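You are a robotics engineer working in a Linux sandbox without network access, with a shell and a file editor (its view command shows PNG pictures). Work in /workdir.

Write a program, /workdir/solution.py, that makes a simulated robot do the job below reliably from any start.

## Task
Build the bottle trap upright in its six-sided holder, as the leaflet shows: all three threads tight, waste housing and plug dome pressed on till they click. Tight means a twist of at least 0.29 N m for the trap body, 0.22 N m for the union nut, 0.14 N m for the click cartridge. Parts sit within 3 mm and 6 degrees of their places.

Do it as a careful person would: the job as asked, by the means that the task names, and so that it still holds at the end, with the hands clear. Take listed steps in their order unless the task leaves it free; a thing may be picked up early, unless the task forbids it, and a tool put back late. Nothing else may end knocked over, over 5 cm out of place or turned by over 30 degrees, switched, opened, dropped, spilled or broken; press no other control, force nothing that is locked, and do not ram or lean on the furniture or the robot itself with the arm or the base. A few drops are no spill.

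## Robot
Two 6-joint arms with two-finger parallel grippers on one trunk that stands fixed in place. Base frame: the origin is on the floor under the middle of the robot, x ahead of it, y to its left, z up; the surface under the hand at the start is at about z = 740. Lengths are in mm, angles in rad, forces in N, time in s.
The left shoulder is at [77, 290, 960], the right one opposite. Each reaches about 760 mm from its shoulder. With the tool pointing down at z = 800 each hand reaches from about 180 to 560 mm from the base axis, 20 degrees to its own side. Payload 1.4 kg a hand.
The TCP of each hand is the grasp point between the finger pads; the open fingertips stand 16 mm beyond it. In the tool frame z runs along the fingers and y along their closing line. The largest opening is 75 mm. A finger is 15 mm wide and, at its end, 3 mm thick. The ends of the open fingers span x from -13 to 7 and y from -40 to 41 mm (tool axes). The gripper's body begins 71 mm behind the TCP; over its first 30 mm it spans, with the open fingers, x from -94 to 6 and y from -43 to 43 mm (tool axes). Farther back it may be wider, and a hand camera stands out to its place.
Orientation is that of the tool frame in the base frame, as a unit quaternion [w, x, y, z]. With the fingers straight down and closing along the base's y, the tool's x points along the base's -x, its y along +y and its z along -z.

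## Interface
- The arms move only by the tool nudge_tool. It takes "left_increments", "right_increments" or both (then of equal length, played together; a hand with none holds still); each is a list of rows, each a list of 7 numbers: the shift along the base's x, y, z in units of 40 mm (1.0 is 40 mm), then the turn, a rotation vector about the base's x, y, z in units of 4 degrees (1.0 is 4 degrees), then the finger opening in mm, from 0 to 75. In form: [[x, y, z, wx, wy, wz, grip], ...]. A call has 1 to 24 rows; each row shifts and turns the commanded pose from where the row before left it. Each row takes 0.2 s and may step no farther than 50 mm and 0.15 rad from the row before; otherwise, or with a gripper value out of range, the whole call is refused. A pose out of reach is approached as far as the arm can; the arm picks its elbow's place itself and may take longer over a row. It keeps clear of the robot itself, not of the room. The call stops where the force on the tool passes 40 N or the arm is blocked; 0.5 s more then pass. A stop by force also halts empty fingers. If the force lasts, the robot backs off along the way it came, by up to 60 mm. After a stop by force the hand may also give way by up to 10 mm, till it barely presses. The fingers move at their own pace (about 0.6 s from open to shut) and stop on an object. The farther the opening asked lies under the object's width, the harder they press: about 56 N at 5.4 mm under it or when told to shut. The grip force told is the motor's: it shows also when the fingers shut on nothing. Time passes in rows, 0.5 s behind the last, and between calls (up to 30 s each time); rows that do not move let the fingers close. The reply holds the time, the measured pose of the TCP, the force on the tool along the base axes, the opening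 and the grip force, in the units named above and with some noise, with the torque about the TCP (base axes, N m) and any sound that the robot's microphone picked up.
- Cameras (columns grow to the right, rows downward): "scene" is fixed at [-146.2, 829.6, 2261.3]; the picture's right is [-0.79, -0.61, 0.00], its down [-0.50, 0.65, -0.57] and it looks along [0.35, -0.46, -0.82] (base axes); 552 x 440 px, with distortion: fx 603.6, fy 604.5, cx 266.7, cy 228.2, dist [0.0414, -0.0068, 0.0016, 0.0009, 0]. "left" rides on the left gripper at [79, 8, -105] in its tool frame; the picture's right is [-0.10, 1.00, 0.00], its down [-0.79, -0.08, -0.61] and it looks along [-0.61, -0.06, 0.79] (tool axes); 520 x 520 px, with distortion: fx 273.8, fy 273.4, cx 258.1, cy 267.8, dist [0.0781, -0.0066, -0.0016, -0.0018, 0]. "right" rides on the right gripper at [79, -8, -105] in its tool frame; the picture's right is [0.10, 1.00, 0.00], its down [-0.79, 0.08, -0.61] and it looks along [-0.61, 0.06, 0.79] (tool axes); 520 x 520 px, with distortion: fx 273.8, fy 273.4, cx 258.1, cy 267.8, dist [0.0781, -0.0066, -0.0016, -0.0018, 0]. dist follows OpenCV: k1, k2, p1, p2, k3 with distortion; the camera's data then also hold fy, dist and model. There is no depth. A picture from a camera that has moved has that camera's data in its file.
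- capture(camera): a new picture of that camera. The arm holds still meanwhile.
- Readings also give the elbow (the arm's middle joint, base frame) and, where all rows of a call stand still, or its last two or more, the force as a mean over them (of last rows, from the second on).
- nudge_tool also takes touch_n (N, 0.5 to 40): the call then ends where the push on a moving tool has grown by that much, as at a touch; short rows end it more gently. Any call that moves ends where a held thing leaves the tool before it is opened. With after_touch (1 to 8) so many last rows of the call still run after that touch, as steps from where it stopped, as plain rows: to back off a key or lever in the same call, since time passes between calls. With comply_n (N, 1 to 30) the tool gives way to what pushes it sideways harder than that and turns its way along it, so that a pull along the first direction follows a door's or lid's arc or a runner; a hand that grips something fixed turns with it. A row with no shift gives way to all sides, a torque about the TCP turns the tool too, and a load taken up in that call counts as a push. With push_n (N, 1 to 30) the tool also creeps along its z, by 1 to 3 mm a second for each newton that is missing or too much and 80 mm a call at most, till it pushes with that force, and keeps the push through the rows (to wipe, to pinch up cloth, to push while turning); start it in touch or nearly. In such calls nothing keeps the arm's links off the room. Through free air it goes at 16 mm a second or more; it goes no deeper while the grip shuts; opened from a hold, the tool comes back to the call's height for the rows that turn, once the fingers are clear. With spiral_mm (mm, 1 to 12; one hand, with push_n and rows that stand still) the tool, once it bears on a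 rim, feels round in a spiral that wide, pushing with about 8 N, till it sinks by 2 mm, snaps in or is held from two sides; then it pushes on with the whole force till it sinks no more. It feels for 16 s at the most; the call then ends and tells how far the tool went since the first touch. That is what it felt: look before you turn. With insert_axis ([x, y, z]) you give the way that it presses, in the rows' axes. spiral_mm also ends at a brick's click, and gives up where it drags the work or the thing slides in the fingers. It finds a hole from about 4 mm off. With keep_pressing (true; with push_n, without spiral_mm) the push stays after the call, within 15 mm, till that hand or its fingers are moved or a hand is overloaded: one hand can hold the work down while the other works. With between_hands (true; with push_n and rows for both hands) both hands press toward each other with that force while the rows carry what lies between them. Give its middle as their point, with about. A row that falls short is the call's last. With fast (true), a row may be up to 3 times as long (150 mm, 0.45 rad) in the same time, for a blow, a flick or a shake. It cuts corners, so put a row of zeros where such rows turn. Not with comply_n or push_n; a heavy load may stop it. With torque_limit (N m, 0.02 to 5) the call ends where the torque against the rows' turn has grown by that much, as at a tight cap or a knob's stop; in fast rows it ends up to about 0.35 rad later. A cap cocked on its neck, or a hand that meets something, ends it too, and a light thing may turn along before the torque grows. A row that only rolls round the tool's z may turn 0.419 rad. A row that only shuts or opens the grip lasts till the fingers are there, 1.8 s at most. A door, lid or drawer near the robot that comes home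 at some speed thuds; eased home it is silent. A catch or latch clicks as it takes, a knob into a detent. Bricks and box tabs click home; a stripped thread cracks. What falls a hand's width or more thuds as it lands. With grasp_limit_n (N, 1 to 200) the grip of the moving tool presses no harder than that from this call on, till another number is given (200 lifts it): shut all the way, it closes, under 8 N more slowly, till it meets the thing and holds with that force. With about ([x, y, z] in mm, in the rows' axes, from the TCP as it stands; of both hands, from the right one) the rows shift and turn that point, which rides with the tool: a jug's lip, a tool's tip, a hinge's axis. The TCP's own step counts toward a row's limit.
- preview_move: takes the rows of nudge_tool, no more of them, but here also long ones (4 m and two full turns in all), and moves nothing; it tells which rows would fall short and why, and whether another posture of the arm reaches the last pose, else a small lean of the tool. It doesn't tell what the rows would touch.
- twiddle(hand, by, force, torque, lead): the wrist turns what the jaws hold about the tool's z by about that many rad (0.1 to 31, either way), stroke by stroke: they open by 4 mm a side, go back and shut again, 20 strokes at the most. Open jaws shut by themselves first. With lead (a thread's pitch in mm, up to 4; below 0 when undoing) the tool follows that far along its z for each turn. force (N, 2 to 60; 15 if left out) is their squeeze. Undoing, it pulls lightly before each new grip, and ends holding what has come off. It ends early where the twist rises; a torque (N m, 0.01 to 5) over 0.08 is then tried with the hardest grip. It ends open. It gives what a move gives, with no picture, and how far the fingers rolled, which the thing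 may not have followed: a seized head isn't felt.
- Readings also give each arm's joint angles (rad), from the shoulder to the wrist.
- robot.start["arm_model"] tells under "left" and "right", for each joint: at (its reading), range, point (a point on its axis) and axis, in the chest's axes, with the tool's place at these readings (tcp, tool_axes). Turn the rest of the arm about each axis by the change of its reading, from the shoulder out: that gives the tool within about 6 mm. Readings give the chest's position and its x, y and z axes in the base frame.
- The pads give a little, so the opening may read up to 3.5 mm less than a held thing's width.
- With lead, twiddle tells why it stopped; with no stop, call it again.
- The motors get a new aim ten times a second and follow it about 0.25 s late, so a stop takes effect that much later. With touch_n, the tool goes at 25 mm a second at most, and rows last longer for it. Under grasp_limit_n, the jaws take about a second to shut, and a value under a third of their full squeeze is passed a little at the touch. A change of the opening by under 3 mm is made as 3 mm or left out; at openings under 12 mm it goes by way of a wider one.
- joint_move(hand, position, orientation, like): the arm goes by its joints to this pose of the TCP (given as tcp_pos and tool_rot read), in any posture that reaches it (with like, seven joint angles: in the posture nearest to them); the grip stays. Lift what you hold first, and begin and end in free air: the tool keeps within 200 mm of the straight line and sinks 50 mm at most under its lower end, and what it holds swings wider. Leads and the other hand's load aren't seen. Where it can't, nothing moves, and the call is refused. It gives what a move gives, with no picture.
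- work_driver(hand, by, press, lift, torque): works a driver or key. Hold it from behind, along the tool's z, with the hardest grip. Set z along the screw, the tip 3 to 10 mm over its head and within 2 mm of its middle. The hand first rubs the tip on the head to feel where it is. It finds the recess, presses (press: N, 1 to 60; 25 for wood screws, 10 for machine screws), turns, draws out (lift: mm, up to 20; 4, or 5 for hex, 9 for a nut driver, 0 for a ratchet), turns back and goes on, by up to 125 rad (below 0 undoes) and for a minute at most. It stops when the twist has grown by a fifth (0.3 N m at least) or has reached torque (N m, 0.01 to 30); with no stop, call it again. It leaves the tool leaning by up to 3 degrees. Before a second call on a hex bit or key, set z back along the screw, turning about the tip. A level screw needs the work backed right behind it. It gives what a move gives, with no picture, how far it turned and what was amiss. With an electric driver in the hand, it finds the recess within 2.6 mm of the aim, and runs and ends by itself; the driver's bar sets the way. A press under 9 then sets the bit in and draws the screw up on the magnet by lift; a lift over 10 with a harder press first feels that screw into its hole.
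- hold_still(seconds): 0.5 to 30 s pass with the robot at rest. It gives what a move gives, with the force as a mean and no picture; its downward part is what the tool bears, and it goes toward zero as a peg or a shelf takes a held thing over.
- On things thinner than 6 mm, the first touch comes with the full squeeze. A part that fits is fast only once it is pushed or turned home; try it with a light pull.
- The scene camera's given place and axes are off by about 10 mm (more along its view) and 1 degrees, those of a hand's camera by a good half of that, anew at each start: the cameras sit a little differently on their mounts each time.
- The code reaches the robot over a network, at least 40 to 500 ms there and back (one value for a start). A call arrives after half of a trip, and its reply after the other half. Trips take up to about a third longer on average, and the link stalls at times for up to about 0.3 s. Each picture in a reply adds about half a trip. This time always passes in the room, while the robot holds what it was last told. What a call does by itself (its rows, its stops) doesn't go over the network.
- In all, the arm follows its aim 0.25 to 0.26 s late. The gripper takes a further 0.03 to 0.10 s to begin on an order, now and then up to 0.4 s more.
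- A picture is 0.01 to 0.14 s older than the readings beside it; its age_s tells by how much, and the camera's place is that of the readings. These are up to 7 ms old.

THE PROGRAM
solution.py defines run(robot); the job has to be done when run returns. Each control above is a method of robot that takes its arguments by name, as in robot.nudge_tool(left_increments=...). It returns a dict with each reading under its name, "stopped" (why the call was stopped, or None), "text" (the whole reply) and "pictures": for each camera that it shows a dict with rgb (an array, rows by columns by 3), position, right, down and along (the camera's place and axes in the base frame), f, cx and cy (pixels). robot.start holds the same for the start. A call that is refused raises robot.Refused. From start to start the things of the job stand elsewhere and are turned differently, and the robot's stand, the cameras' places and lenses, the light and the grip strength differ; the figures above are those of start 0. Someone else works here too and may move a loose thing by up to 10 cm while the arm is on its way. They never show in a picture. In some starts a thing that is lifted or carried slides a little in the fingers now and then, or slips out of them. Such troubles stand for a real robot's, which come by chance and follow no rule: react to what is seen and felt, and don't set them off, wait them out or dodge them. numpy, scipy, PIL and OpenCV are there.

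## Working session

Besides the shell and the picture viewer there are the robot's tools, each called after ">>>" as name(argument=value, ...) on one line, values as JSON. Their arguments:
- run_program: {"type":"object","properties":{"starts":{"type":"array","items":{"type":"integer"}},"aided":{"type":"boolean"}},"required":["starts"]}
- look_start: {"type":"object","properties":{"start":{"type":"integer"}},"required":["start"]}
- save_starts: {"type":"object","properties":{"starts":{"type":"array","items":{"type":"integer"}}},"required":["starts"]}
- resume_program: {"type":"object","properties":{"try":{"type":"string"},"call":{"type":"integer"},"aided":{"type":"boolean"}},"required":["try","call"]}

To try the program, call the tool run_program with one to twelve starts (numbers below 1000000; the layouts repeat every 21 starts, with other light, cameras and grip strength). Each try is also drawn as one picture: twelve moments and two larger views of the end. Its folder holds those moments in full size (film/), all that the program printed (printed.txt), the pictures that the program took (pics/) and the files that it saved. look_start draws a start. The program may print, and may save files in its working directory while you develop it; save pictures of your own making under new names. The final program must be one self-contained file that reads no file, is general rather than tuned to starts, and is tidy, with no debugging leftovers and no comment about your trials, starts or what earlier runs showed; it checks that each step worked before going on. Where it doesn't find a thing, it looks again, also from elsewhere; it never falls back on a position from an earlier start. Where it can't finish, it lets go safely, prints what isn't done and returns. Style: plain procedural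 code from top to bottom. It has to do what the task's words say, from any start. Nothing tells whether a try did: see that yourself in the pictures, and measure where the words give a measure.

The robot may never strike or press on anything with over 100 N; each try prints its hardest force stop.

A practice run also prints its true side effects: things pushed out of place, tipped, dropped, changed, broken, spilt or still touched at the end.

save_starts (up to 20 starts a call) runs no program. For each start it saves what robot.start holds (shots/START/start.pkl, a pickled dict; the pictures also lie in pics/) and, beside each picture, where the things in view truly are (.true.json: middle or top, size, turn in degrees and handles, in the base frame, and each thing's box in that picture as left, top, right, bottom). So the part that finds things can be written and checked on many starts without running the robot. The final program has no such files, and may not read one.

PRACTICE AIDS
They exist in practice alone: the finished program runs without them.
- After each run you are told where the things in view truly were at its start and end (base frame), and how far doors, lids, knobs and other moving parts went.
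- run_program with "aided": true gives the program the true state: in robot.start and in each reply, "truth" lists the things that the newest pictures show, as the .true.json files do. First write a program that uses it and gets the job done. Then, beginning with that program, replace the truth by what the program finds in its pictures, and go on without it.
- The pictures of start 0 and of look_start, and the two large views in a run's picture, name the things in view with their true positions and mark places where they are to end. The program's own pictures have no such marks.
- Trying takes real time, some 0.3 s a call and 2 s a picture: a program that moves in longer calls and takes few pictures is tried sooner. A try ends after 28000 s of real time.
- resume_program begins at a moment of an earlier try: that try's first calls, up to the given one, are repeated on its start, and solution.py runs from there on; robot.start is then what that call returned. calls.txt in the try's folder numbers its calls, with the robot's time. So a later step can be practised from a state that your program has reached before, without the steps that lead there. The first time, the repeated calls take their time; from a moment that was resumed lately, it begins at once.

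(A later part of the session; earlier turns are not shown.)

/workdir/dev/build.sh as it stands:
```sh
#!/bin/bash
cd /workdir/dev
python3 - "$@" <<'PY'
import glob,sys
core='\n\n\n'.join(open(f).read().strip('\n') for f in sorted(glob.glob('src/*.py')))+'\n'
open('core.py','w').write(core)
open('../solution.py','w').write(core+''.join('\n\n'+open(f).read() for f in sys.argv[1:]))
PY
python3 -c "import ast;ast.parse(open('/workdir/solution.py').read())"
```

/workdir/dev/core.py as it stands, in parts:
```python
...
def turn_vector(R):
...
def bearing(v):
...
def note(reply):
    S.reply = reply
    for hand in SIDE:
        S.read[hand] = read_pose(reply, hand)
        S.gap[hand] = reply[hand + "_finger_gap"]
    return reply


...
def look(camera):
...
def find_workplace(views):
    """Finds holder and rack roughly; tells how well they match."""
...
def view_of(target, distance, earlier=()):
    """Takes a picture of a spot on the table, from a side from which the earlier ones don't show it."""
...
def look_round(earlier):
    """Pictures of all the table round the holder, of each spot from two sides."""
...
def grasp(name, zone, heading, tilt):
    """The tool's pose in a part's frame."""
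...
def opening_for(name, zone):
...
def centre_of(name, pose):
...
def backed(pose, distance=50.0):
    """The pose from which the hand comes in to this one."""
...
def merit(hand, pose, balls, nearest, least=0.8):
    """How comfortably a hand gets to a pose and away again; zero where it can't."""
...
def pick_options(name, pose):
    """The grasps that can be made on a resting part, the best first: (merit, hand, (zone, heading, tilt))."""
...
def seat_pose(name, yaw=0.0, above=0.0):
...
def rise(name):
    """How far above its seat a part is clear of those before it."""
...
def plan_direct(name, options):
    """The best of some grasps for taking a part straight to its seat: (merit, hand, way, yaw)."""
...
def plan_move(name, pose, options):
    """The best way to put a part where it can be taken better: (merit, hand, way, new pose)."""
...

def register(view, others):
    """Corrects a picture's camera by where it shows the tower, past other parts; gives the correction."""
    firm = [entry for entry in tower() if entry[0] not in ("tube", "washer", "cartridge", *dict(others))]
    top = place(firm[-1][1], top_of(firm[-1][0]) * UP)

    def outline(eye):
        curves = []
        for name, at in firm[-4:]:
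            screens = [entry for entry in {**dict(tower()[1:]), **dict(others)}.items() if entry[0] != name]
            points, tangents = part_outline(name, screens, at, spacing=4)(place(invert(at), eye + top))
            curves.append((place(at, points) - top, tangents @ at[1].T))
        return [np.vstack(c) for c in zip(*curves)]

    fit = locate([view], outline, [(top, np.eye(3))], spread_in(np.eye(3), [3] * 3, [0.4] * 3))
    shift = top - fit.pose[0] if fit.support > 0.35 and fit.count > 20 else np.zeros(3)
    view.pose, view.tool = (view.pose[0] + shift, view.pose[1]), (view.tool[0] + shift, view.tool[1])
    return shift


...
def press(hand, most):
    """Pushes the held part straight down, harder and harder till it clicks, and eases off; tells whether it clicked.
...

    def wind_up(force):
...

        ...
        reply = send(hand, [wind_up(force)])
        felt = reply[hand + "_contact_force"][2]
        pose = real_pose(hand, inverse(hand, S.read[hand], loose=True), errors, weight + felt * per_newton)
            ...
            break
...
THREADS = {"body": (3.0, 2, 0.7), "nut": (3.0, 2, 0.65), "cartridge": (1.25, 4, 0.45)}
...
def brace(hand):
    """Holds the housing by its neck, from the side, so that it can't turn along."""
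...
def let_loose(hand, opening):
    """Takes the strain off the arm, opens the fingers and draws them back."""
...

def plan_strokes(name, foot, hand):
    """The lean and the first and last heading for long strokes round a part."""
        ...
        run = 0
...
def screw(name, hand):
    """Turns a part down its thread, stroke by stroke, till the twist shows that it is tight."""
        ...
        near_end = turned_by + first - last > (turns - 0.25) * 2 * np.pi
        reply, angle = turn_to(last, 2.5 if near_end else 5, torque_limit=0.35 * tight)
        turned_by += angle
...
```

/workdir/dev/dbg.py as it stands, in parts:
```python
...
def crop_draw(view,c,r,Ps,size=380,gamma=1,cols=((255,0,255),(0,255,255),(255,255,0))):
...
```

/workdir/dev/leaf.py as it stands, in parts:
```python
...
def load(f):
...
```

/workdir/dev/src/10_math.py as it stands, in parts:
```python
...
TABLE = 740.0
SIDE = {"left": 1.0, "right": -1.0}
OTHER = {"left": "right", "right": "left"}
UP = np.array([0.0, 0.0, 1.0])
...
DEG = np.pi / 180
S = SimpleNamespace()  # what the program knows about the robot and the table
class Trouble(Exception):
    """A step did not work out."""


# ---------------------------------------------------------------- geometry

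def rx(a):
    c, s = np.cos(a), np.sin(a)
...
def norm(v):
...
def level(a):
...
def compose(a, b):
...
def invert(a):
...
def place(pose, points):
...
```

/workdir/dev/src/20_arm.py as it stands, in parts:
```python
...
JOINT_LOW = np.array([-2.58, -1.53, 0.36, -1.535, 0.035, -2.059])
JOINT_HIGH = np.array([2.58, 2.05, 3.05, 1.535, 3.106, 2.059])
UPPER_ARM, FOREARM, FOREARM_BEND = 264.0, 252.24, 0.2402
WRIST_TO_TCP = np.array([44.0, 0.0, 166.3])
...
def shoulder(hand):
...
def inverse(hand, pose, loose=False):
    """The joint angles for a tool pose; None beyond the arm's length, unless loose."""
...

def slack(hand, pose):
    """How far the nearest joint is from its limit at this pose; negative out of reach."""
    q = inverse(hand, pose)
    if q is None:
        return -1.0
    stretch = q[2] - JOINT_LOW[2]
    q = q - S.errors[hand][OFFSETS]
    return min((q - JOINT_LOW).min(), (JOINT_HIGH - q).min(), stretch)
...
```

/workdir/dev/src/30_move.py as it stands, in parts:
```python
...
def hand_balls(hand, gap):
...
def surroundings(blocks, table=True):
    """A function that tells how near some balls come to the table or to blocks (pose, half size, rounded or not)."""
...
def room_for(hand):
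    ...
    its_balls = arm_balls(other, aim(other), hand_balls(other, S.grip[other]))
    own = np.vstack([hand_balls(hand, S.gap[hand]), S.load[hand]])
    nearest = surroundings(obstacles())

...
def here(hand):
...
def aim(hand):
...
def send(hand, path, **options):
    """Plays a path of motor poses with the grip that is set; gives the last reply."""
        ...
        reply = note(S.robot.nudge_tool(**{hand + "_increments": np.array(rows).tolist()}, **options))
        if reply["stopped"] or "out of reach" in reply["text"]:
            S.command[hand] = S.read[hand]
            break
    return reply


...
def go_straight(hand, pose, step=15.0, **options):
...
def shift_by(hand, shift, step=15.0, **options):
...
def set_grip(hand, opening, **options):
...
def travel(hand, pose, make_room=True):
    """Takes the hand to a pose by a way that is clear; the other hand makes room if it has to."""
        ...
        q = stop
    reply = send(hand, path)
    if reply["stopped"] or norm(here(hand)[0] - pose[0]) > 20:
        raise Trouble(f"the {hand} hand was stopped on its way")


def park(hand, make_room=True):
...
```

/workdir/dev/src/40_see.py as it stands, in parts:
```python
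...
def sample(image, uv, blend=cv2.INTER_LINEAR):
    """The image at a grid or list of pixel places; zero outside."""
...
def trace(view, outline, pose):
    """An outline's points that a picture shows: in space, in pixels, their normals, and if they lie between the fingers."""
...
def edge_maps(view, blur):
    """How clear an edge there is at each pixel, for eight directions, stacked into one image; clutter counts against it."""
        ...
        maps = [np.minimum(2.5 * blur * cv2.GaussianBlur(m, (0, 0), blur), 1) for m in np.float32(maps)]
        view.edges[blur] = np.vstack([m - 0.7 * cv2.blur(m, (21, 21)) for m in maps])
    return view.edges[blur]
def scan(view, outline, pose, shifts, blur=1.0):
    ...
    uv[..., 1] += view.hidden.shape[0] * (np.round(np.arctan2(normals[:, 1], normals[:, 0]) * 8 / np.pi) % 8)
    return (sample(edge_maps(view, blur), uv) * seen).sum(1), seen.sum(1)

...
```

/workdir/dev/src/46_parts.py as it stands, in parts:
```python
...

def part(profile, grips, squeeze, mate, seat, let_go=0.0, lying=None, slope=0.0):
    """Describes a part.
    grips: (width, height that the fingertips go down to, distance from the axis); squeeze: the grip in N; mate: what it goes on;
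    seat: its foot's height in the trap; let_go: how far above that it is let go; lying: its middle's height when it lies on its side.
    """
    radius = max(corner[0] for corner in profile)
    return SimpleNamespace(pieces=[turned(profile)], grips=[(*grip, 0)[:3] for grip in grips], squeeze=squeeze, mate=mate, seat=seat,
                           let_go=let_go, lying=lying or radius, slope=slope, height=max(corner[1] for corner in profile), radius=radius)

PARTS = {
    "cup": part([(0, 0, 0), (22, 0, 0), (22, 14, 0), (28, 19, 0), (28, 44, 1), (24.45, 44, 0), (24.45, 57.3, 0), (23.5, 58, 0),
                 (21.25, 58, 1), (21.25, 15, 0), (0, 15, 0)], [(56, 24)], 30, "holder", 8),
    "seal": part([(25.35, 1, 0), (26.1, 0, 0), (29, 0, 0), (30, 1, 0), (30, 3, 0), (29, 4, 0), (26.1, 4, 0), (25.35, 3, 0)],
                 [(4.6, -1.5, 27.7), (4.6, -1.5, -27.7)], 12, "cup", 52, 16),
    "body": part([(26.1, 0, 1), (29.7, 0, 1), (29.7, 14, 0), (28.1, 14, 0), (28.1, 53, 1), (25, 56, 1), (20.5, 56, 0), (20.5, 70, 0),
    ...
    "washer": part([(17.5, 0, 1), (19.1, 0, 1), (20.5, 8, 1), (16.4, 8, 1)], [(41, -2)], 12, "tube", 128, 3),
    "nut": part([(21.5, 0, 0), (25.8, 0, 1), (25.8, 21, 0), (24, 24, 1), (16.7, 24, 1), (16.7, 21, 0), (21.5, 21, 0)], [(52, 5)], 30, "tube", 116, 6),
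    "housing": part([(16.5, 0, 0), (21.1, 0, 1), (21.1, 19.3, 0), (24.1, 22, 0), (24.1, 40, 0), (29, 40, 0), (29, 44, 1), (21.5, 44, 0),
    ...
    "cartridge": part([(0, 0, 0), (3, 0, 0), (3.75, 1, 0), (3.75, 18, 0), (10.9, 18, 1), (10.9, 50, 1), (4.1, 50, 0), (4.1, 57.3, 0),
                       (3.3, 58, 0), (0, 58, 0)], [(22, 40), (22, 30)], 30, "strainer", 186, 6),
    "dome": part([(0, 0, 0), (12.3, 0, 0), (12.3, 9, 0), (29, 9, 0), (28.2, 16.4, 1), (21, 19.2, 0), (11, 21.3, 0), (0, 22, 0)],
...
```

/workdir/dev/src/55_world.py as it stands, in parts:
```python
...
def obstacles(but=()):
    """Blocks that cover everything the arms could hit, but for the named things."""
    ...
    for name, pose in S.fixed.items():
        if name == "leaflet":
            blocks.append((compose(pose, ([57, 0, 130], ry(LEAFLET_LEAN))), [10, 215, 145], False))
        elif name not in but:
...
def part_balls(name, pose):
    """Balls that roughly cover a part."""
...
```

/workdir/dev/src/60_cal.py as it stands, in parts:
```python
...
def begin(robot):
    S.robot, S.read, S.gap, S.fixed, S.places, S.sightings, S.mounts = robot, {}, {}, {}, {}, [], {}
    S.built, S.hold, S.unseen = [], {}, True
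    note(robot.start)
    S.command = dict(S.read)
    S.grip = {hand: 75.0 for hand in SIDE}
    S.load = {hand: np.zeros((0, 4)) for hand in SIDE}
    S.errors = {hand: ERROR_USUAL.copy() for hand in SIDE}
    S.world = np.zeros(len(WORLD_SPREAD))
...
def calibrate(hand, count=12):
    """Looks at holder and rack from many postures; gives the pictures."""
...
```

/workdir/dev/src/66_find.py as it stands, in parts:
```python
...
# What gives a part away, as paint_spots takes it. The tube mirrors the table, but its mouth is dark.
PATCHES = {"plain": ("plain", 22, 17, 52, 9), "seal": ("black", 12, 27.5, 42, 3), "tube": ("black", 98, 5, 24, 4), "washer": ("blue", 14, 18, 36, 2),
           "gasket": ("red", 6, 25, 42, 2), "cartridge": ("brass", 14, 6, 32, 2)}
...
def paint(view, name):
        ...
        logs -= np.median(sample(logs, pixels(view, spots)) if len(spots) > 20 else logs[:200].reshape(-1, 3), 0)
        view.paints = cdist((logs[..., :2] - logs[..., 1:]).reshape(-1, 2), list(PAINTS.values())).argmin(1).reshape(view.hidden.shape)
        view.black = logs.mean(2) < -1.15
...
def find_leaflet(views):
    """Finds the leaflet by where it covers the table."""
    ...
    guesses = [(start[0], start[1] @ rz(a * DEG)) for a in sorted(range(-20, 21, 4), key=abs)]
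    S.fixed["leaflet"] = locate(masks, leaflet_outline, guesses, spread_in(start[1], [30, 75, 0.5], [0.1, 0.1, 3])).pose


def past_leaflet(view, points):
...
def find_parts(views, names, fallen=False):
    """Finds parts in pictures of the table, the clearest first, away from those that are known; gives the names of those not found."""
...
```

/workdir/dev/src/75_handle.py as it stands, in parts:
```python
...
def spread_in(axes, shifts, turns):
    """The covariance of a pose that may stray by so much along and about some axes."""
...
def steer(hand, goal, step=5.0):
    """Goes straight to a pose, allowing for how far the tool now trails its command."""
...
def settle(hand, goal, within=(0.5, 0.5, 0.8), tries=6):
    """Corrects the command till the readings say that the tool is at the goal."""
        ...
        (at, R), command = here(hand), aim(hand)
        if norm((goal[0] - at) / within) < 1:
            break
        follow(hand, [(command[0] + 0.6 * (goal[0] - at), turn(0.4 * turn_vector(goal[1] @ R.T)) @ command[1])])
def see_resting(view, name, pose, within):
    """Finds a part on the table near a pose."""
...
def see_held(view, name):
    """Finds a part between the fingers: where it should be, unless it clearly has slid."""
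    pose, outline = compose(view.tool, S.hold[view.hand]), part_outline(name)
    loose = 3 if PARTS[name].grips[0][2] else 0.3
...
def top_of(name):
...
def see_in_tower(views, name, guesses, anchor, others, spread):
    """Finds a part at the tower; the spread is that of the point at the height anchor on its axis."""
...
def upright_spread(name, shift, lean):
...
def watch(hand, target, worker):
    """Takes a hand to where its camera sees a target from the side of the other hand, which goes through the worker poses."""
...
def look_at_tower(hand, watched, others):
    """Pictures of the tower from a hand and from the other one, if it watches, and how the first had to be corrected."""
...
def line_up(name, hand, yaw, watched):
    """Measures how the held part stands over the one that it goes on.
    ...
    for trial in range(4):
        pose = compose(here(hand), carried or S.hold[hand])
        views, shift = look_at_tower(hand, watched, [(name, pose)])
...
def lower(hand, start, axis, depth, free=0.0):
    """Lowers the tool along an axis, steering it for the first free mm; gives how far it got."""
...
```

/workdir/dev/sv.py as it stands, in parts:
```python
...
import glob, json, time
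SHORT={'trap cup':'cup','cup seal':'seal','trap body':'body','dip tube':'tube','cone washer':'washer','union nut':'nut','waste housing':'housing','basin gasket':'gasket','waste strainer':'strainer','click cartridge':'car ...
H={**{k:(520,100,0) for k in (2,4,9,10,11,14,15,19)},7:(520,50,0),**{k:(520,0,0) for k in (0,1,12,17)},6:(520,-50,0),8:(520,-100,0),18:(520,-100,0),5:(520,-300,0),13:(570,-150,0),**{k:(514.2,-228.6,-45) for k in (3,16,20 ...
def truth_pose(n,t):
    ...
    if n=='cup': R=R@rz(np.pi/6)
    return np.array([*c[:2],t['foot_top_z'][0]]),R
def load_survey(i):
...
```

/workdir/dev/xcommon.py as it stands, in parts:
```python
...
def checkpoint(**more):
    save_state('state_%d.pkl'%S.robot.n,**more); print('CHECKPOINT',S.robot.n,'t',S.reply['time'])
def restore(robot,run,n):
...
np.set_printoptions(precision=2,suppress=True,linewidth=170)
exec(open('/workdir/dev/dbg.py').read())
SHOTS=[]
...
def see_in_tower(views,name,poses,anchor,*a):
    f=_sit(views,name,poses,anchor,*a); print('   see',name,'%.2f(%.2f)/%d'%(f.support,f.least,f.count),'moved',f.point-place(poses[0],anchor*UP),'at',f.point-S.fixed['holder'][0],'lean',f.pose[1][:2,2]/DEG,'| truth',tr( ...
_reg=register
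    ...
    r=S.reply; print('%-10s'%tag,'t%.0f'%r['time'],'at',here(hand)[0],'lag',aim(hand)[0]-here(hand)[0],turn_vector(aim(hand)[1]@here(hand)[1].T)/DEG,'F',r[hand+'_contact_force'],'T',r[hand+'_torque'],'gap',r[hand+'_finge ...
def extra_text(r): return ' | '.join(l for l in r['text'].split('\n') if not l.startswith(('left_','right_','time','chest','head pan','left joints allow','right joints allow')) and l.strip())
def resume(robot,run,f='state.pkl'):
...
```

```bash
cd /workdir/dev && python3 - <<'EOF'
import re
def sub(f,a,b):
    s=open(f).read(); assert s.count(a)==1,(f,a,s.count(a)); open(f,'w').write(s.replace(a,b))
sub('src/20_arm.py','''def slack(hand, pose):
    """How far the nearest joint is from its limit at this pose; negative out of reach."""
    q = inverse(hand, pose)
    if q is None:
        return -1.0
    stretch = q[2] - JOINT_LOW[2]
''','''def slack(hand, pose, elbow=BENT_ELBOW):
    """How far the nearest joint is from its limit at this pose; negative out of reach."""
    q = inverse(hand, pose)
    if q is None:
        return -1.0
    stretch = q[2] - elbow
''')
sub('src/20_arm.py','''UPPER_ARM, FOREARM''','''BENT_ELBOW = 0.75  # with a straighter elbow the readings can't be trusted
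UPPER_ARM, FOREARM''')
sub('src/10_math.py','''    """A step did not work out."""
''','''    """A step did not work out."""


class Slipped(Trouble):
    """A part has left the fingers."""
''')
sub('src/30_move.py','''        if reply["stopped"] or "out of reach" in reply["text"]:
            S.command[hand] = S.read[hand]
            break
    return reply
''','''        ended = reply["stopped"] or "out of reach" in reply["text"]
        if ended:
            S.command[hand] = S.read[hand]
        if hand in S.hold and S.gap[hand] < 0.3 * S.hold[hand].width:
            raise Slipped(f"the {S.hold[hand].name} slipped out of the fingers")
        if ended:
            break
    return reply
''')
sub('src/30_move.py','''    own = np.vstack([hand_balls(hand, S.gap[hand]), S.load[hand]])
''','''    own = hand_balls(hand, S.gap[hand])
    if hand in S.hold:
        own = np.vstack([own, part_balls(S.hold[hand].name, S.hold[hand].pose)])
''')
sub('src/30_move.py','''    reply = send(hand, path)
    if reply["stopped"] or norm(here(hand)[0] - pose[0]) > 20:
        raise Trouble(f"the {hand} hand was stopped on its way")
''','''    if send(hand, path)["stopped"] or norm(here(hand)[0] - pose[0]) > 30:
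        S.command[hand] = S.read[hand]
        raise Trouble(f"the {hand} hand was stopped on its way")
    if norm(here(hand)[0] - pose[0]) > 4.5:
        S.command[hand] = S.read[hand]
        go_straight(hand, pose)
''')
sub('src/60_cal.py','''    S.built, S.hold, S.unseen = [], {}, True
''','''    S.built, S.hold, S.unseen, S.leaflet_doubt = [], {}, True, np.array([25, 100, 0])
''')
sub('src/60_cal.py','''    S.load = {hand: np.zeros((0, 4)) for hand in SIDE}
''','')
sub('src/55_world.py','[10, 215, 145], False','[10, 215, 145] + S.leaflet_doubt, False')
sub('src/66_find.py','''spread_in(start[1], [30, 75, 0.5], [0.1, 0.1, 3])).pose
''','''spread_in(start[1], [30, 75, 0.5], [0.1, 0.1, 3])).pose
    S.leaflet_doubt = np.zeros(3)
''')
sub('src/66_find.py','"plain", 22, 17, 52, 9','"plain", 22, 17, 52, 12')
sub('src/75_handle.py','''        if norm((goal[0] - at) / within) < 1:
''','''        if norm((goal[0] - at) / within) < 1 or norm(command[0] - at) > 6:
''')
sub('src/75_handle.py','compose(view.tool, S.hold[view.hand]), part','compose(view.tool, S.hold[view.hand].pose), part')
sub('src/75_handle.py','carried or S.hold[hand])','carried or S.hold[hand].pose)')
EOF
cat > src/90_steps.py <<'EOF'
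# ---------------------------------------------------------------- the steps of the job

def loose_parts():
    return [name for name in PARTS if name not in S.built and name not in [held.name for held in S.hold.values()]]


def survey():
    """Learns the arms' errors and where everything is."""
    for hand in SIDE:
        park(hand)
    if not any(find_workplace([look("scene")]) > 0.4 for _ in range(3)):
        raise Trouble("the holder isn't to be seen")
    views = []
    for hand in SIDE:
        views += calibrate(hand)
        park(hand)
    views += look_round(views)
    find_leaflet(views)
    missing = find_parts(views, list(PARTS))
    if missing:
        views += look_round(views)
        missing = find_parts(views, missing) and find_parts(views, missing, fallen=True)
    if missing:
        raise Trouble(f"not found: {', '.join(missing)}")
    S.unseen = False


def rise_clear(hand):
    """Draws a hand back and up from the table."""
    for _ in range(4):
        pose = backed(aim(hand), 40)
        if aim(hand)[0][2] < TABLE + 130 and slack(hand, pose, JOINT_LOW[2]) > 0.02:
            go_straight(hand, pose)


def find_again(name, near, fallen=False):
    """Looks for a part that isn't where it was: close by, then farther round, then on all the table."""
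    S.places.pop(name, None)
    for hand in SIDE:
        rise_clear(hand)
    S.unseen, near, views = True, np.array([*near[:2], TABLE]), []
    for spots in ([near] * 2, [near + 110 * level(a) for a in np.arange(4) * np.pi / 2]):
        for spot in spots:
            views.append(view_of(spot, 300, views))
        if not find_parts(views, [name], fallen):
            break
    else:
        views += look_round(views)
        if name in find_parts(views, loose_parts(), fallen=True):
            raise Trouble(f"the {name} isn't to be found")
    S.unseen = False


def take(name, hand, way):
    """Picks a resting part up; tells whether that worked, and else notes where the part now is."""
    hold, width = grasp(name, *way), PARTS[name].grips[way[0]][0]
    S.grip[hand] = opening_for(name, way[0])
    travel(hand, backed(compose(S.places[name], hold)))
    for within in (14, 4, 4, 4):
        before = S.places[name]
        fit = see_resting(look(hand), name, before, within)
        if fit.support < 0.33:
            find_again(name, centre_of(name, before))
            return False
        S.places[name], goal = fit.pose, compose(fit.pose, hold)
        if within > 4:
            if not merit(hand, goal, hand_balls(hand, S.grip[hand]), surroundings(obstacles([name])), -2):
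                return False
            go_straight(hand, backed(goal, 30))
            go_straight(hand, goal, 10)
        settle(hand, goal)
        if within == 4 and norm(fit.pose[0] - before[0]) < 2:
            break
    seen = compose(invert(here(hand)), fit.pose)[0]
    set_grip(hand, 0, grasp_limit_n=PARTS[name].squeeze)
    if not max(width - 5, 1.2) < S.gap[hand] < width + 3:
        let_loose(hand, opening_for(name, way[0]))
        return False
    at, R = invert(hold)
    S.hold[hand] = SimpleNamespace(name=name, way=way, width=width, pose=(np.array([seen[0], at[1], seen[2]]), R))
    del S.places[name]
    shift_by(hand, 15 * UP, 8)
    go_straight(hand, backed(aim(hand), 40))
    view = look(hand)
    fit = see_held(view, name)
    if fit.support > 0.33:
        S.hold[hand].pose = compose(invert(view.tool), fit.pose)
    return True


def let_go(hand, pose):
    """Opens the fingers on a part that has come to rest at a pose, and draws them back."""
    held = S.hold.pop(hand)
    by_wall = PARTS[held.name].grips[held.way[0]][2]
    S.places[held.name] = pose
    let_loose(hand, 14 if by_wall else opening_for(held.name, held.way[0]))


def put_down(hand, pose):
    """Sets the held part down on the table."""
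    name = S.hold[hand].name
    at, R = compose(pose, invert(S.hold[hand].pose))
    travel(hand, (at + 40 * UP, R))
    start = at + 8 * UP, R
    go_straight(hand, start, 8)
    settle(hand, start)
    lower(hand, start, UP, 12, 8)
    let_go(hand, pose)
    fit = see_resting(look(hand), name, pose, 20)
    if fit.support > 0.33:
        S.places[name] = fit.pose


def shift_part(name):
    """Puts a part where there is room to take it well; tells whether that worked."""
    options = pick_options(name, S.places[name])
    if not options:
        raise Trouble(f"the {name} is out of reach")
    _, hand, way, pose = plan_move(name, S.places[name], options)
    if take(name, hand, way):
        put_down(hand, pose)
        return True
    return False


def fetch(name):
    """Takes a part in such a way that it can be put in its place; gives the hand and the part's turn there."""
    shifts = 0
    for _ in range(8):
        worth, *plan = plan_direct(name, pick_options(name, S.places[name]))
        if worth <= (0.3, 0.1, 0.0)[min(shifts, 2)]:
            shifts += shift_part(name)
        elif take(name, *plan[:2]):
            return plan[0], plan[2]
    raise Trouble(f"the {name} can't be picked up")


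def put_in(name, hand, yaw):
    """Brings the held part over the one that it goes on and lowers it till it rests there; tells whether the other hand watches."""
    part = PARTS[name]
    top = top_of(part.mate) + (PARTS[part.mate].seat if part.mate in PARTS else 0)
    above, depth = max(rise(name), top - part.seat) + 20, top - part.seat - part.let_go
    at, R = compose(seat_pose(name, yaw, above), invert(S.hold[hand].pose))
    travel(hand, (at + 14 * UP, R))
    go_straight(hand, (at, R), 5)
    down = at - (above - part.let_go) * UP, R
    watched = watch(OTHER[hand], place(S.fixed["holder"], top * UP), [(at, R), down, backed(down)])
    for trial in range(7):
        (at, R), axis = line_up(name, hand, yaw, watched)
        start = at + 2 * axis + 0.9 * (trial > 1) * level(2.4 * trial), R
        steer(hand, start, 3)
        settle(hand, start)
        if depth <= 0 or lower(hand, start, axis, depth + 2, 2 + part.free) > depth - 1:
            return watched
        steer(hand, (start[0] + 8 * axis, R))
    raise Trouble(f"the {name} doesn't go on the {part.mate}")


def check_seat(name, hand, watched, above):
    """Measures a part in the tower; tells whether it sits within the given height over its seat."""
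    anchor, pose = PARTS[name].height / 2, S.places[name]
    views, _ = look_at_tower(hand, watched, [(name, pose)])
    fit = see_in_tower(views, name, [pose], anchor, [], upright_spread(name, 3, 2))
    miss = fit.point - place(seat_pose(name), anchor * UP)
    return fit.support > 0.25 and miss[2] < above + 2.5 and norm(miss[:2]) < 5 and fit.pose[1][2, 2] > np.cos(6 * DEG)


def tighten(name):
    """Screws a part tight with the nearer hand."""
    near = min(SIDE, key=lambda hand: norm(S.fixed["holder"][0] - shoulder(hand)))
    park(OTHER[near])
    if name == "cartridge":
        park(near)
        brace(OTHER[near])
    screw(name, near)
    if name == "cartridge":
        let_loose(OTHER[near], 70)
    S.places[name] = seat_pose(name)[0], S.places[name][1]


def build_in(name):
    """Does one step of the leaflet."""
    for _ in range(4):
        try:
            hand, yaw = fetch(name)
            watched = put_in(name, hand, yaw)
            break
        except Slipped as slip:
            print(slip)
            hand = next(iter(S.hold))
            del S.hold[hand]
            find_again(name, here(hand)[0], fallen=True)
    else:
        raise Trouble(f"the {name} keeps slipping")
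    if name in ("housing", "dome") and not any(press(hand, most) for most in (28, 34)):
        raise Trouble(f"the {name} doesn't click")
    above = PARTS[name].let_go * (name in THREADS)
    let_go(hand, seat_pose(name, yaw, above))
    S.built.append(name)
    if not check_seat(name, hand, watched, above):
        print(f"the {name} doesn't sit right")
    if name in THREADS:
        tighten(name)


def clear_cartridge():
    """Moves the cartridge to a free spot if it has rolled against the holder or another part."""
    for _ in range(4):
        near = surroundings(obstacles(["cartridge", "rack", "leaflet"]), False)
        if near(part_balls("cartridge", S.places["cartridge"])) > 12 or shift_part("cartridge"):
            return


def run(robot):
    begin(robot)
    try:
        survey()
        clear_cartridge()
        for name in PARTS:
            build_in(name)
        for hand in SIDE:
            park(hand)
    except (Trouble, robot.Refused) as trouble:
        print(f"Stopped: {trouble}. Not done: {', '.join(name for name in PARTS if name not in S.built)}")
EOF
python3 - <<'EOF'
def sub(f,a,b):
    s=open(f).read(); assert s.count(a)==1,(f,a,s.count(a)); open(f,'w').write(s.replace(a,b))
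import os; os.chdir('/workdir/dev')
sub('src/46_parts.py','let_go=0.0, lying=None, slope=0.0):','let_go=0.0, lying=None, slope=0.0, free=0.0):')
sub('src/46_parts.py','''its middle's height when it lies on its side.
''','''its middle's height when it lies on its side;
    free: how far it goes down past its mate's top before the fit gets close.
''')
sub('src/46_parts.py','let_go=let_go, lying=lying or radius, slope=slope,','let_go=let_go, lying=lying or radius, slope=slope, free=free,')
sub('src/46_parts.py','"tube", 116, 6),','"tube", 116, 6, free=18),')
sub('src/46_parts.py','"strainer", 186, 6),','"strainer", 186, 5, free=18),')
sub('src/55_world.py','''        if name == "leaflet":
            blocks''','''        if name == "leaflet" and name not in but:
            blocks''')
EOF
cat dbg.py; ls /workdir/runs/036_start19 | head; sed -n 1,60p /workdir/runs/036_start19/printed.txt | cut -c1-220
```

```text
import pickle
np.set_printoptions(precision=2,suppress=True,linewidth=170)
def montage(ims,n,f):
    H=max(i.shape[0] for i in ims);W=max(i.shape[1] for i in ims)
    M=np.zeros((H*((len(ims)+n-1)//n),W*n,3),np.uint8)
    for j,im in enumerate(ims): M[(j//n)*H:(j//n)*H+im.shape[0],(j%n)*W:(j%n)*W+im.shape[1]]=im
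    cv2.imwrite(f,M[...,::-1])
def draw(view,Ps,box=None,z=3,size=None,pad=12,gamma=1,cols=((255,0,255),(0,255,255),(255,255,0))):
    if not isinstance(Ps,list): Ps=[Ps]
    im=view.rgb; uvs=[pixels(view,P) for P in Ps]; uv=np.concatenate(uvs)
    if gamma!=1: im=(255*(im/255.)**gamma).astype(np.uint8)
    if box is None: box=np.clip(np.r_[uv.min(0)-pad,uv.max(0)+pad].astype(int),0,max(im.shape))
    box=np.array(box)
    if box[2]-box[0]<4 or box[3]-box[1]<4: box=np.array([0,0,520,520])
    if size: z=size/max(box[2]-box[0],box[3]-box[1])
    out=cv2.resize(im[box[1]:box[3],box[0]:box[2]],None,fx=z,fy=z,interpolation=cv2.INTER_CUBIC)
    for k,uv in enumerate(uvs):
        for u in np.clip(uv,-999,999): cv2.circle(out,tuple(int(v) for v in ((u-box[:2]+0.5)*z-0.5)*16),13,cols[k%len(cols)],-1,cv2.LINE_AA,4)
    return out
def outl(view,outline,pose): return place(pose,outline(place(invert(pose),view.pose[0]))[0])
class FakeRobot:
    def __init__(s,st): s.start=st
def load_start(i): return pickle.load(open(f'/workdir/shots/{i}/start.pkl','rb'))
def truth_of(i):
    import json; T={}
    for j in (i%21,i%21+21):
        for c in ('scene','left','right'):
            try:
                for t in json.load(open(f'/workdir/shots/{j}/pics/000_{c}.true.json'))['things']: T[t['name']]=t
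            except FileNotFoundError: pass
    return T
def load_state(run):
    d,T,more=pickle.load(open(f'/workdir/runs/{run}/state.pkl','rb')); vars(S).update(d); return T,more
def crop(view,c,r,size=380,gamma=1,upright=True):
    """picture around a 3D point, turned so that up is up"""
    uv=pixels(view,c); k=r*view.lens['f']/((c-view.pose[0])@view.pose[1][:,2])
    d=pixels(view,c+[0,0,1.])-uv; a=np.degrees(np.arctan2(d[0],-d[1])) if upright else 0
    M=cv2.getRotationMatrix2D(tuple(map(float,uv)),a,size/2/k); M[:,2]+=size/2-uv
    im=view.rgb if gamma==1 else (255*(view.rgb/255.)**gamma).astype(np.uint8)
    return cv2.warpAffine(im,M,(size,size),flags=cv2.INTER_CUBIC),M
def crop_draw(view,c,r,Ps,size=380,gamma=1,cols=((255,0,255),(0,255,255),(255,255,0))):
    im,M=crop(view,c,r,size,gamma)
    for k,P in enumerate(Ps):
        if len(P):
            for u in np.clip(pixels(view,P)@M[:,:2].T+M[:,2],-999,999): cv2.circle(im,tuple(int(x) for x in u*16),12,cols[k%len(cols)],-1,cv2.LINE_AA,4)
    return im
calls.txt
film
film.png
pics
printed.txt
s000.png
s001.png
s002.png
s003.png
s004.png
== dome right 0 [315.  48.] 0.7829436221252869
seen 0.5750541604537703 114 [ 0.94 -2.56  4.03] [-0.09 -0.06 -0.  ]
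at part    t1328 at [ 610.17 -315.18  762.74] lag [-0.52  1.01 -1.2 ] [-0.71 -0.35  0.19] F [-5.2, -0.6, 2.7] T [-0.01, 0.08, 0.01] gap 75.1 0.2  stops so far: 1, the hardest at 46 N
settled    t1328 at [ 610.01 -314.37  761.8 ] lag [-0.67  0.81 -0.98] [-0.64 -0.59  0.3 ] F [-1.0, -1.5, 2.3] T [0.02, 0.05, 0.03] gap 75.1 0.1  stops so far: 1, the hardest at 46 N
seen 0.3030180437546091 111 [-0.16  0.71 -0.25] [-0.  0. -0.]
settled    t1331 at [ 609.54 -313.26  761.28] lag [-0.29 -0.05 -0.65] [-0.71 -0.33  0.39] F [-0.6, -0.6, -0.5] T [0.03, 0.0, 0.02] gap 75.1 0.1  stops so far: 1, the hardest at 46 N
hold err [ 0.02 -0.24 -0.05]
closed     t1333 at [ 610.74 -313.68  761.76] lag [-1.5   0.36 -1.13] [-0.37 -0.16  0.17] F [0.6, 0.3, -0.3] T [0.0, 0.01, 0.07] gap 55.1 60.1  stops so far: 1, the hardest at 46 N
lifted     t1335 at [ 586.66 -315.73  806.96] lag [-0.34  0.55  1.39] [-0.36 -0.38  0.43] F [4.3, -0.1, -3.3] T [0.01, -0.06, -0.02] gap 55.1 59.8  stops so far: 1, the hardest at 46 N
held 0.32281948060008603 105 [ 0.07  0.01 -0.38] [-0.01  0.    0.01]
dome [591.0, -312.0] yaw 50.0 tilt 0 z [785.0, 808.0]
hover      t1346 at [ 518.54   90.83 1011.54] lag [-0.33  1.55  2.75] [-0.03 -0.76  0.31] F [3.9, 3.5, 0.6] T [0.01, 0.02, -0.01] gap 55.1 59.6  stops so far: 1, the hardest at 46 N
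watch True [ 447.74  194.12 1057.99]
CHECKPOINT 965 t 1349.8
   reg right [-0.83 -0.83 -0.61] 0.50/227
   reg left [-1.18 -2.47  0.12] 0.55/309
   see cartridge 0.57(0.55)/104 moved [ 0.06 -0.15 -1.55] at [  0.06  -0.15 242.45] lean [-0.05 -0.52] | truth cartridge [521.0, 101.0] yaw -111.0 tilt 0 z [926.0, 984.0]
   see dome 0.48(0.39)/179 moved [-2.07 -1.57 -0.24] at [ -2.78  -4.17 253.22] lean [1.73 0.56] | truth dome [518.0, 97.0] yaw 86.0 tilt 1 z [990.0, 1014.0]
   reg right [ 0.74 -3.12 -1.03] 0.51/223
   reg left [-1.51 -2.2   0.49] 0.56/309
   see cartridge 0.55(0.51)/101 moved [-0.2  -0.05  0.15] at [ -0.14  -0.2  242.6 ] lean [-0.02 -0.5 ] | truth cartridge [521.0, 101.0] yaw -111.0 tilt 0 z [926.0, 984.0]
   see dome 0.41(0.33)/174 moved [ 0.63 -0.87 -0.11] at [  0.25  -1.37 252.47] lean [ 0.06 -0.71] | truth dome [522.0, 98.0] yaw 85.0 tilt 1 z [989.0, 1013.0]
   reg right [ 0.41 -2.5  -0.24] 0.47/214
   reg left [-1.35 -2.34  0.31] 0.57/308
   see cartridge 0.55(0.51)/99 moved [ 0.12 -0.04 -0.09] at [ -0.02  -0.23 242.51] lean [-0.01 -0.51] | truth cartridge [521.0, 101.0] yaw -111.0 tilt 0 z [926.0, 984.0]
   see dome 0.44(0.32)/169 moved [0.36 0.05 1.25] at [  0.65  -0.11 252.93] lean [0.21 0.79] | truth dome [522.0, 100.0] yaw 86.0 tilt 1 z [989.0, 1013.0]
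   reg right [-0.29 -1.96 -0.6 ] 0.52/223
   reg left [-1.22 -2.3   0.26] 0.56/307
   see cartridge 0.50(0.50)/94 moved [ 0.03 -0.01 -0.02] at [  0.01  -0.24 242.49] lean [ 0.01 -0.55] | truth cartridge [521.0, 101.0] yaw -111.0 tilt 0 z [926.0, 984.0]
   see dome 0.47(0.39)/175 moved [ 0.01 -0.39 -1.68] at [ -0.43  -1.24 248.45] lean [-0.4   0.08] | truth dome [520.0, 100.0] yaw 86.0 tilt 1 z [985.0, 1009.0]
CHECKPOINT 984 t 1367.7
-2.2       t1369 at [ 520.16   96.5  1003.37] lag [-1.55  0.33  0.47] [ 0.03 -0.38  0.28] F [7.4, 6.1, 1.5] T [-0.06, 0.03, -0.05] gap 55.1 59.5  stops so far: 1, the hardest at 46 N
1.4        t1370 at [519.05  95.98 999.78] lag [-0.55  0.59  2.54] [ 0.24 -0.53  0.2 ] F [5.2, 5.0, 1.2] T [-0.07, 0.03, 0.0] gap 55.1 59.2  stops so far: 1, the hardest at 46 N
2.3        t1371 at [519.54  95.45 998.9 ] lag [-0.81  1.    1.91] [ 0.06 -0.48  0.27] F [7.4, 6.8, 2.0] T [-0.09, 0.05, -0.04] gap 55.1 59.8  stops so far: 1, the hardest at 46 N
dome [520.0, 101.0] yaw 86.0 tilt 1 z [977.0, 1001.0] housing [520.0, 101.0] yaw -82.0 tilt 0 z [908.0, 957.0]
3.7        t1372 at [520.06  95.82 997.48] lag [-1.25  0.67  1.81] [ 0.07 -0.48  0.27] F [-5.0, -3.3, -3.1] T [0.03, -0.04, 0.01] gap 55.1 60.0  stops so far: 1, the hardest at 46 N
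3.4        t1373 at [520.27  96.32 997.77] lag [-1.54  0.09  0.01] [-0.2  -0.02  0.21] F [3.8, 3.0, 2.1] T [-0.07, 0.07, -0.05] gap 55.1 60.1  stops so far: 1, the hardest at 46 N
3.3        t1374 at [521.27  96.5  997.86] lag [-2.68 -0.31 -1.6 ] [-0.4   0.13  0.29] F [2.4, 3.9, 3.4] T [-0.07, 0.06, -0.02] gap 55.1 60.1  stops so far: 1, the hardest at 46 N
dome [522.0, 103.0] yaw 86.0 tilt 2 z [976.0, 1002.0] housing [522.0, 102.0] yaw -82.0 tilt 1 z [908.0, 958.0]
3.4        t1375 at [520.77  96.41 997.77] lag [-2.62 -0.49 -3.02] [-0.55  0.24  0.23] F [2.8, 3.9, 3.1] T [-0.09, 0.08, -0.01] gap 55.1 59.5  stops so far: 1, the hardest at 46 N
dome [521.0, 103.0] yaw 86.0 tilt 2 z [976.0, 1002.0] housing [521.0, 102.0] yaw -82.0 tilt 0 z [908.0, 957.0]
CHECKPOINT 994 t 1375.1
send       t1376 at [521.35  95.48 996.49] lag [-5.74 -3.39 -8.86] [-1.55  1.57  0.26] F [-1.6, -0.4, 3.6] T [-0.08, 0.06, -0.04] gap 55.1 59.2  stops so far: 1, the hardest at 46 N
send       t1377 at [520.36  96.08 995.38] lag [ -8.8   -6.64 -14.32] [-2.42  2.53  0.31] F [1.5, 1.7, 8.1] T [-0.09, 0.16, 0.03] gap 55.1 59.9  stops so far: 1, the hardest at 46 N
send       t1378 at [520.45  95.36 994.7 ] lag [-12.6   -8.96 -19.94] [-3.4   3.53  0.44] F [2.6, 1.8, 10.0] T [-0.12, 0.15, -0.03] gap 55.1 60.0  stops so far: 1, the hardest at 46 N
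send       t1379 at [519.35  95.86 993.61] lag [-15.56 -12.38 -25.11] [-4.47  4.74  0.19] F [-0.2, 1.4, 10.5] T [-0.1, 0.13, -0.04] gap 55.1 59.7  stops so far: 1, the hardest at 46 N
send       t1380 at [518.25  95.65 992.13] lag [-18.1  -15.47 -29.73] [-5.53  5.85  0.12] F [-2.2, -3.0, 9.6] T [-0.04, 0.03, 0.01] gap 55.1 59.8  stops so far: 1, the hardest at 46 N
send       t1381 at [518.83  94.33 990.86] lag [-21.8  -17.37 -34.48] [-6.37  6.79  0.01] F [1.1, 0.8, 13.6] T [-0.03, 0.07, 0.02] gap 55.1 59.0  stops so far: 1, the hardest at 46 N
send       t1382 at [518.74  94.63 990.04] lag [-25.39 -20.49 -39.54] [-7.33  7.91  0.1 ] F [0.5, 0.8, 14.8] T [0.03, 0.04, 0.0] gap 55.1 59.4  stops so far: 1, the hardest at 46 N
send       t1383 at [517.51  93.23 988.18] lag [-27.96 -22.17 -43.38] [-7.93  8.57  0.09] F [-4.2, -3.3, 17.1] T [-0.15, 0.21, 0.03] gap 55.1 59.9  heard: snap | stops so far: 1, the hardest at 46 N
send       t1384 at [517.84  94.92 989.04] lag [-22.72 -19.18 -37.17] [-6.69  7.12 -0.05] F [-3.4, -3.2, 14.7] T [-0.08, 0.16, 0.04] gap 55.1 59.3  stops so far: 1, the hardest at 46 N
send       t1385 at [519.44  95.02 991.03] lag [-19.58 -15.52 -31.54] [-5.65  5.99  0.08] F [0.3, 0.2, 15.7] T [-0.18, 0.26, -0.01] gap 55.1 59.2  stops so far: 1, the hardest at 46 N
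send       t1386 at [519.45  95.15 992.32] lag [-14.86 -11.86 -25.02] [-4.26  4.65  0.1 ] F [1.8, 2.2, 13.2] T [-0.23, 0.42, -0.01] gap 55.1 59.6  stops so far: 1, the hardest at 46 N
send       t1387 at [520.04  94.94 993.63] lag [-10.88  -7.94 -18.36] [-3.19  3.08  0.1 ] F [2.6, 2.7, 8.2] T [-0.12, 0.1, -0.02] gap 55.1 59.4  stops so far: 1, the hardest at 46 N
send       t1388 at [520.65  95.15 994.12] lag [ -7.04  -4.51 -10.67] [-1.79  1.59  0.11] F [-5.9, -5.2, 1.1] T [-0.02, 0.0, -0.01] gap 55.1 59.9  stops so far: 1, the hardest at 46 N
send       t1389 at [520.94  94.85 995.64] lag [-2.92 -0.58 -3.68] [-0.78  0.19  0.09] F [3.1, 3.5, 3.9] T [-0.11, 0.09, -0.02] gap 55.1 59.2  stops so far: 1, the hardest at 46 N
send       t1390 at [521.24  95.36 996.52] lag [-0.38  1.25  1.23] [ 0.06 -0.87  0.17] F [7.4, 5.2, 2.8] T [-0.19, 0.08, -0.01] gap 55.1 59.6  stops so far: 1, the hardest at 46 N
clicked True
dome [521.0, 101.0] yaw 86.0 tilt 0 z [976.0, 998.0] cartridge [521.0, 101.0] yaw -111.0 tilt 0 z [926.0, 984.0]
   reg right [-0.68 -0.83 -0.44] 0.50/213
```

```bash
cd /workdir/dev && python3 - <<'EOF'
def sub(f,a,b):
    s=open(f).read(); assert s.count(a)==1,(f,a,s.count(a)); open(f,'w').write(s.replace(a,b))
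sub('src/40_see.py','view.edges[blur] = np.vstack([m - 0.7 * cv2.blur(m, (21, 21)) for m in maps])','view.edges[blur] = np.uint8(np.vstack([120 * (m + 1 - 0.7 * cv2.blur(m, (21, 21))) + 0.5 for m in maps]))')
sub('src/40_see.py','return (sample(edge_maps(view, blur), uv) * seen).sum(1), seen.sum(1)','return (sample(edge_maps(view, blur), uv) * seen).sum(1) / 120 - seen.sum(1), seen.sum(1)')
sub('src/66_find.py','.argmin(1).reshape(view.hidden.shape)','.argmin(1).reshape(view.hidden.shape).astype(np.uint8)')
sub('src/90_steps.py','''        if fit.support < 0.33:
            find_again''','''        if fit.support < (0.3 if within > 4 else 0.15):
            find_again''')
EOF
cat > xlog.py <<'EOF'
import pickle, time, os, traceback
SHORT={'trap cup':'cup','cup seal':'seal','trap body':'body','dip tube':'tube','cone washer':'washer','union nut':'nut','waste housing':'housing','basin gasket':'gasket','waste strainer':'strainer','click cartridge':'cartridge','plug dome':'dome'}
TRUTH={}; VERB=[0]; LOG=open('log.txt','w'); DEPTH=[0]; OPEN=[]; NSHOT=[0]
exec(open('/workdir/dev/dbg.py').read())
def log(*a): print('%4d'%getattr(getattr(S,'robot',0),'n',0),' '*DEPTH[0],*a,file=LOG,flush=True)
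class Spy:
    def __init__(s,r,n=0): s.r=r; s.start=r.start; s.take(r.start); s.n=n; s.Refused=r.Refused
    def take(s,reply):
        for t in reply.get('truth') or []:
            if t['name'] in SHORT: TRUTH[SHORT[t['name']]]=t
        return reply
    def __getattr__(s,n):
        def call(**k):
            s.n+=1; r=s.take(getattr(s.r,n)(**k))
            if n!='capture' and (r['stopped'] and 'torque' not in str(r['stopped']) or 'heard' in r['text'] or 'reach' in r['text']): log('!!',r['stopped'],extra_text(r)[:200])
            return r
        return call
def extra_text(r): return ' | '.join(l for l in r['text'].split('\n') if not l.startswith(('left_','right_','time','chest','head pan','left joints allow','right joints allow','stops so far')) and l.strip())
def tr(n):
    if n not in TRUTH: return ''
    t=TRUTH[n]; return 'T[%s %s yaw %s tilt %s z %s]'%(n,t['centre'][:2],t['yaw'],t['tilt'],t['foot_top_z'])
def checkpoint(**more):
    pickle.dump(({k:v for k,v in vars(S).items() if k not in('robot','finds')},TRUTH,more),open('state_%d.pkl'%S.robot.n,'wb'))
def restore(robot,run,n):
    d,T,more=pickle.load(open(f'/workdir/runs/{run}/state_{n}.pkl','rb')); vars(S).update(d); TRUTH.update(T); S.robot=Spy(robot,n); return more
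def report(tag,hand):
    r=S.reply; log('%-8s'%tag,'at',here(hand)[0].round(1),'lag',(aim(hand)[0]-here(hand)[0]).round(1),'F',r[hand+'_contact_force'],'T',r[hand+'_torque'],'gap',r[hand+'_finger_gap'])
def flush_shots():
    for v,k in OPEN:
        M=[m for m in v.marks if len(m[1])]
        if len(M)>3: M=[max(M,key=lambda m:m[0])]
        if not M: continue
        P=np.vstack([m[1] for m in M]); c=(P.min(0)+P.max(0))/2
        try:
            im=crop_draw(v,c,max(norm(P-c).max()*1.1,35),[m[1] for m in M],size=400)
            cv2.putText(im,'%d %s '%(k,v.hand[0])+' '.join('%.2f'%m[0] for m in M),(3,14),0,.5,(255,255,0),1); cv2.imwrite('s%04d.jpg'%k,im[...,::-1])
        except Exception: pass
    del OPEN[:-1]
def wrap_fn(name,before=None,after=None,indent=True):
    f=globals()[name]
    def g(*a,**k):
        if before: before(*a,**k)
        DEPTH[0]+=indent
        try: r=f(*a,**k)
        finally: DEPTH[0]-=indent
        if after: after(r,*a,**k)
        return r
    globals()[name]=g
def _looked(v,cam):
    if len(OPEN)>1: flush_shots()
    v.marks=[]; OPEN.append((v,S.robot.n))
wrap_fn('look',after=_looked)
def _located(f,views,outline,*a):
    for view in views:
        if any(view is v for v,_ in OPEN) and not S.unseen: view.marks.append((f.support,trace(view,outline,f.pose)[0]))
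wrap_fn('locate',after=_located)
def _reg(s,view,others):
    log('reg',view.hand[0],s.round(1),'%.2f/%d'%(view.marks[-1][0],len(view.marks[-1][1])) if view.marks else ''); view.marks=[]
wrap_fn('register',after=_reg)
wrap_fn('see_in_tower',after=lambda f,views,name,poses,anchor,*a: log('see',name,'%.2f(%.2f)/%d'%(f.support,f.least,f.count),'moved',(f.point-place(poses[0],anchor*UP)).round(1),'at',(f.point-S.fixed['holder'][0]).round(1),'lean',(f.pose[1][:2,2]/DEG).round(1),tr(name)))
wrap_fn('see_resting',after=lambda f,view,name,pose,within: log('resting',name,within,'%.2f/%d'%(f.support,f.count),(f.pose[0]-pose[0]).round(1),(turn_vector(f.pose[1]@pose[1].T)/DEG).round(1),tr(name)))
wrap_fn('see_held',after=lambda f,view,name: log('held',name,'%.2f/%d'%(f.support,f.count),(compose(invert(view.tool),f.pose)[0]-S.hold[view.hand].pose[0]).round(1),(turn_vector(compose(invert(view.tool),f.pose)[1]@S.hold[view.hand].pose[1].T)/DEG).round(1),'gap',view.gap,tr(name)))
def _stage(tag):
    def f(*a,**k):
        checkpoint(stage=tag,args=a); log('=====',tag,*[x for x in a if isinstance(x,str)],'t%.0f'%S.reply['time'],'cpu%.0f'%time.process_time())
    return f
for _n in ('build_in','put_in','tighten','clear_cartridge'): wrap_fn(_n,before=_stage(_n))
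wrap_fn('take',before=lambda n,h,w,*a: log('take',n,h,w[0],(np.array(w[1:])/DEG).round(),'q2 %.2f'%inverse(h,compose(S.places[n],grasp(n,*w)),True)[2]),after=lambda r,n,h,*a: log('taken',r,'gap',S.gap[h]))
wrap_fn('plan_direct',after=lambda r,n,o: log('direct',n,len(o),'%.2f'%r[0]))
wrap_fn('plan_move',after=lambda r,n,*a: log('move',n,'%.2f'%r[0],r[3][0].round() if len(r)>1 else ''))
wrap_fn('find_parts',after=lambda r,v,names,*a,**k: log('found',len(v),'missing',r,' '.join('%s %.2f%s'%(n,max([f.score for f,m in S.finds if m==n],default=0),centre_of(n,S.places[n]).round() if n in S.places else '') for n in names)))
wrap_fn('find_again',before=lambda n,near,*a,**k: log('FIND AGAIN',n,near.round(),tr(n)),after=lambda r,n,*a,**k: log('found again',S.places[n][0].round(),S.places[n][1][:,2],tr(n)))
wrap_fn('survey',after=lambda r: log('holder',S.fixed['holder'][0],bearing(S.fixed['holder'][1][:,0])/DEG,'leaflet',S.fixed['leaflet'][0],*[tr(n) for n in PARTS]))
wrap_fn('watch',after=lambda r,h,*a: log('watch',r,h,here(h)[0].round()))
wrap_fn('lower',after=lambda r,h,s,ax,d,*a: report('lowered %.1f of %.1f'%(r,d),h))
wrap_fn('press',after=lambda r,h,m: report('pressed %s'%r,h))
wrap_fn('check_seat',after=lambda r,n,*a: log('SEAT',n,r))
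wrap_fn('plan_strokes',after=lambda r,*a: log('strokes',(np.array(r)/DEG).round()))
wrap_fn('screw',before=lambda *a: VERB.__setitem__(0,1),after=lambda r,n,h: (VERB.__setitem__(0,0),log('screwed',n,round(r/DEG))))
wrap_fn('send',after=lambda r,h,p,**k: VERB[0] and (VERB[0]>1 or len(p)<3 and S.grip[h]==0 or 'torque_limit' in k) and report('send%d'%len(p),h),indent=False)
_run=run
def guarded(f,*a):
    try: f(*a)
    except Exception: log(traceback.format_exc()); print(traceback.format_exc()[-600:])
    finally: flush_shots(); log('END t%.0f'%S.reply['time'],'cpu%.0f'%time.process_time(),*[tr(n) for n in S.built])
def run(robot): guarded(_run,Spy(robot))
EOF
cat > ms.py <<'EOF'
import sys,glob,cv2,numpy as np
d=glob.glob(f'/workdir/runs/{sys.argv[1]}*')[0]; a,b=(map(int,sys.argv[2:4]) if len(sys.argv)>2 else (0,99999))
fs=[f for f in sorted(glob.glob(d+'/s[0-9]*.*g')) if a<=int(f.split('/')[-1][1:-4])<=b][:20]
ims=[cv2.resize(cv2.imread(f),(400,400)) for f in fs]; n=min(4,len(ims)); ims+=[0*ims[0]]*(-len(ims)%n)
cv2.imwrite('/workdir/dev/a.png',np.vstack([np.hstack(ims[k:k+n]) for k in range(0,len(ims),n)]))
EOF
./build.sh xlog.py && export OMP_NUM_THREADS=1 && python3 t4.py 6 0 && free -m
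```

```text
6 cup 71/40|sea 93/47|bod 65/25|tub 48/4|was 81/0|nut 68/32|hou 73/36|gas 75/0|str 74/45|car 66/0|dom 63/45 b0,0 c [ 0.77 -0.63  0.  ] 2+29s 94
0 cup 57/30|sea 94/60|bod 70/27|tub 33/13 E999|was 79/0|nut 61/29|hou 60/30|gas 76/0|str 72/50|car 57/0 E10|dom 60/50 b1,1 c [ 0.74  0.67 -0.02] 2+31s 94
               total        used        free      shared  buff/cache   available
Mem:            3984         351        3542          13         317        3633
Swap:              0           0           0
```

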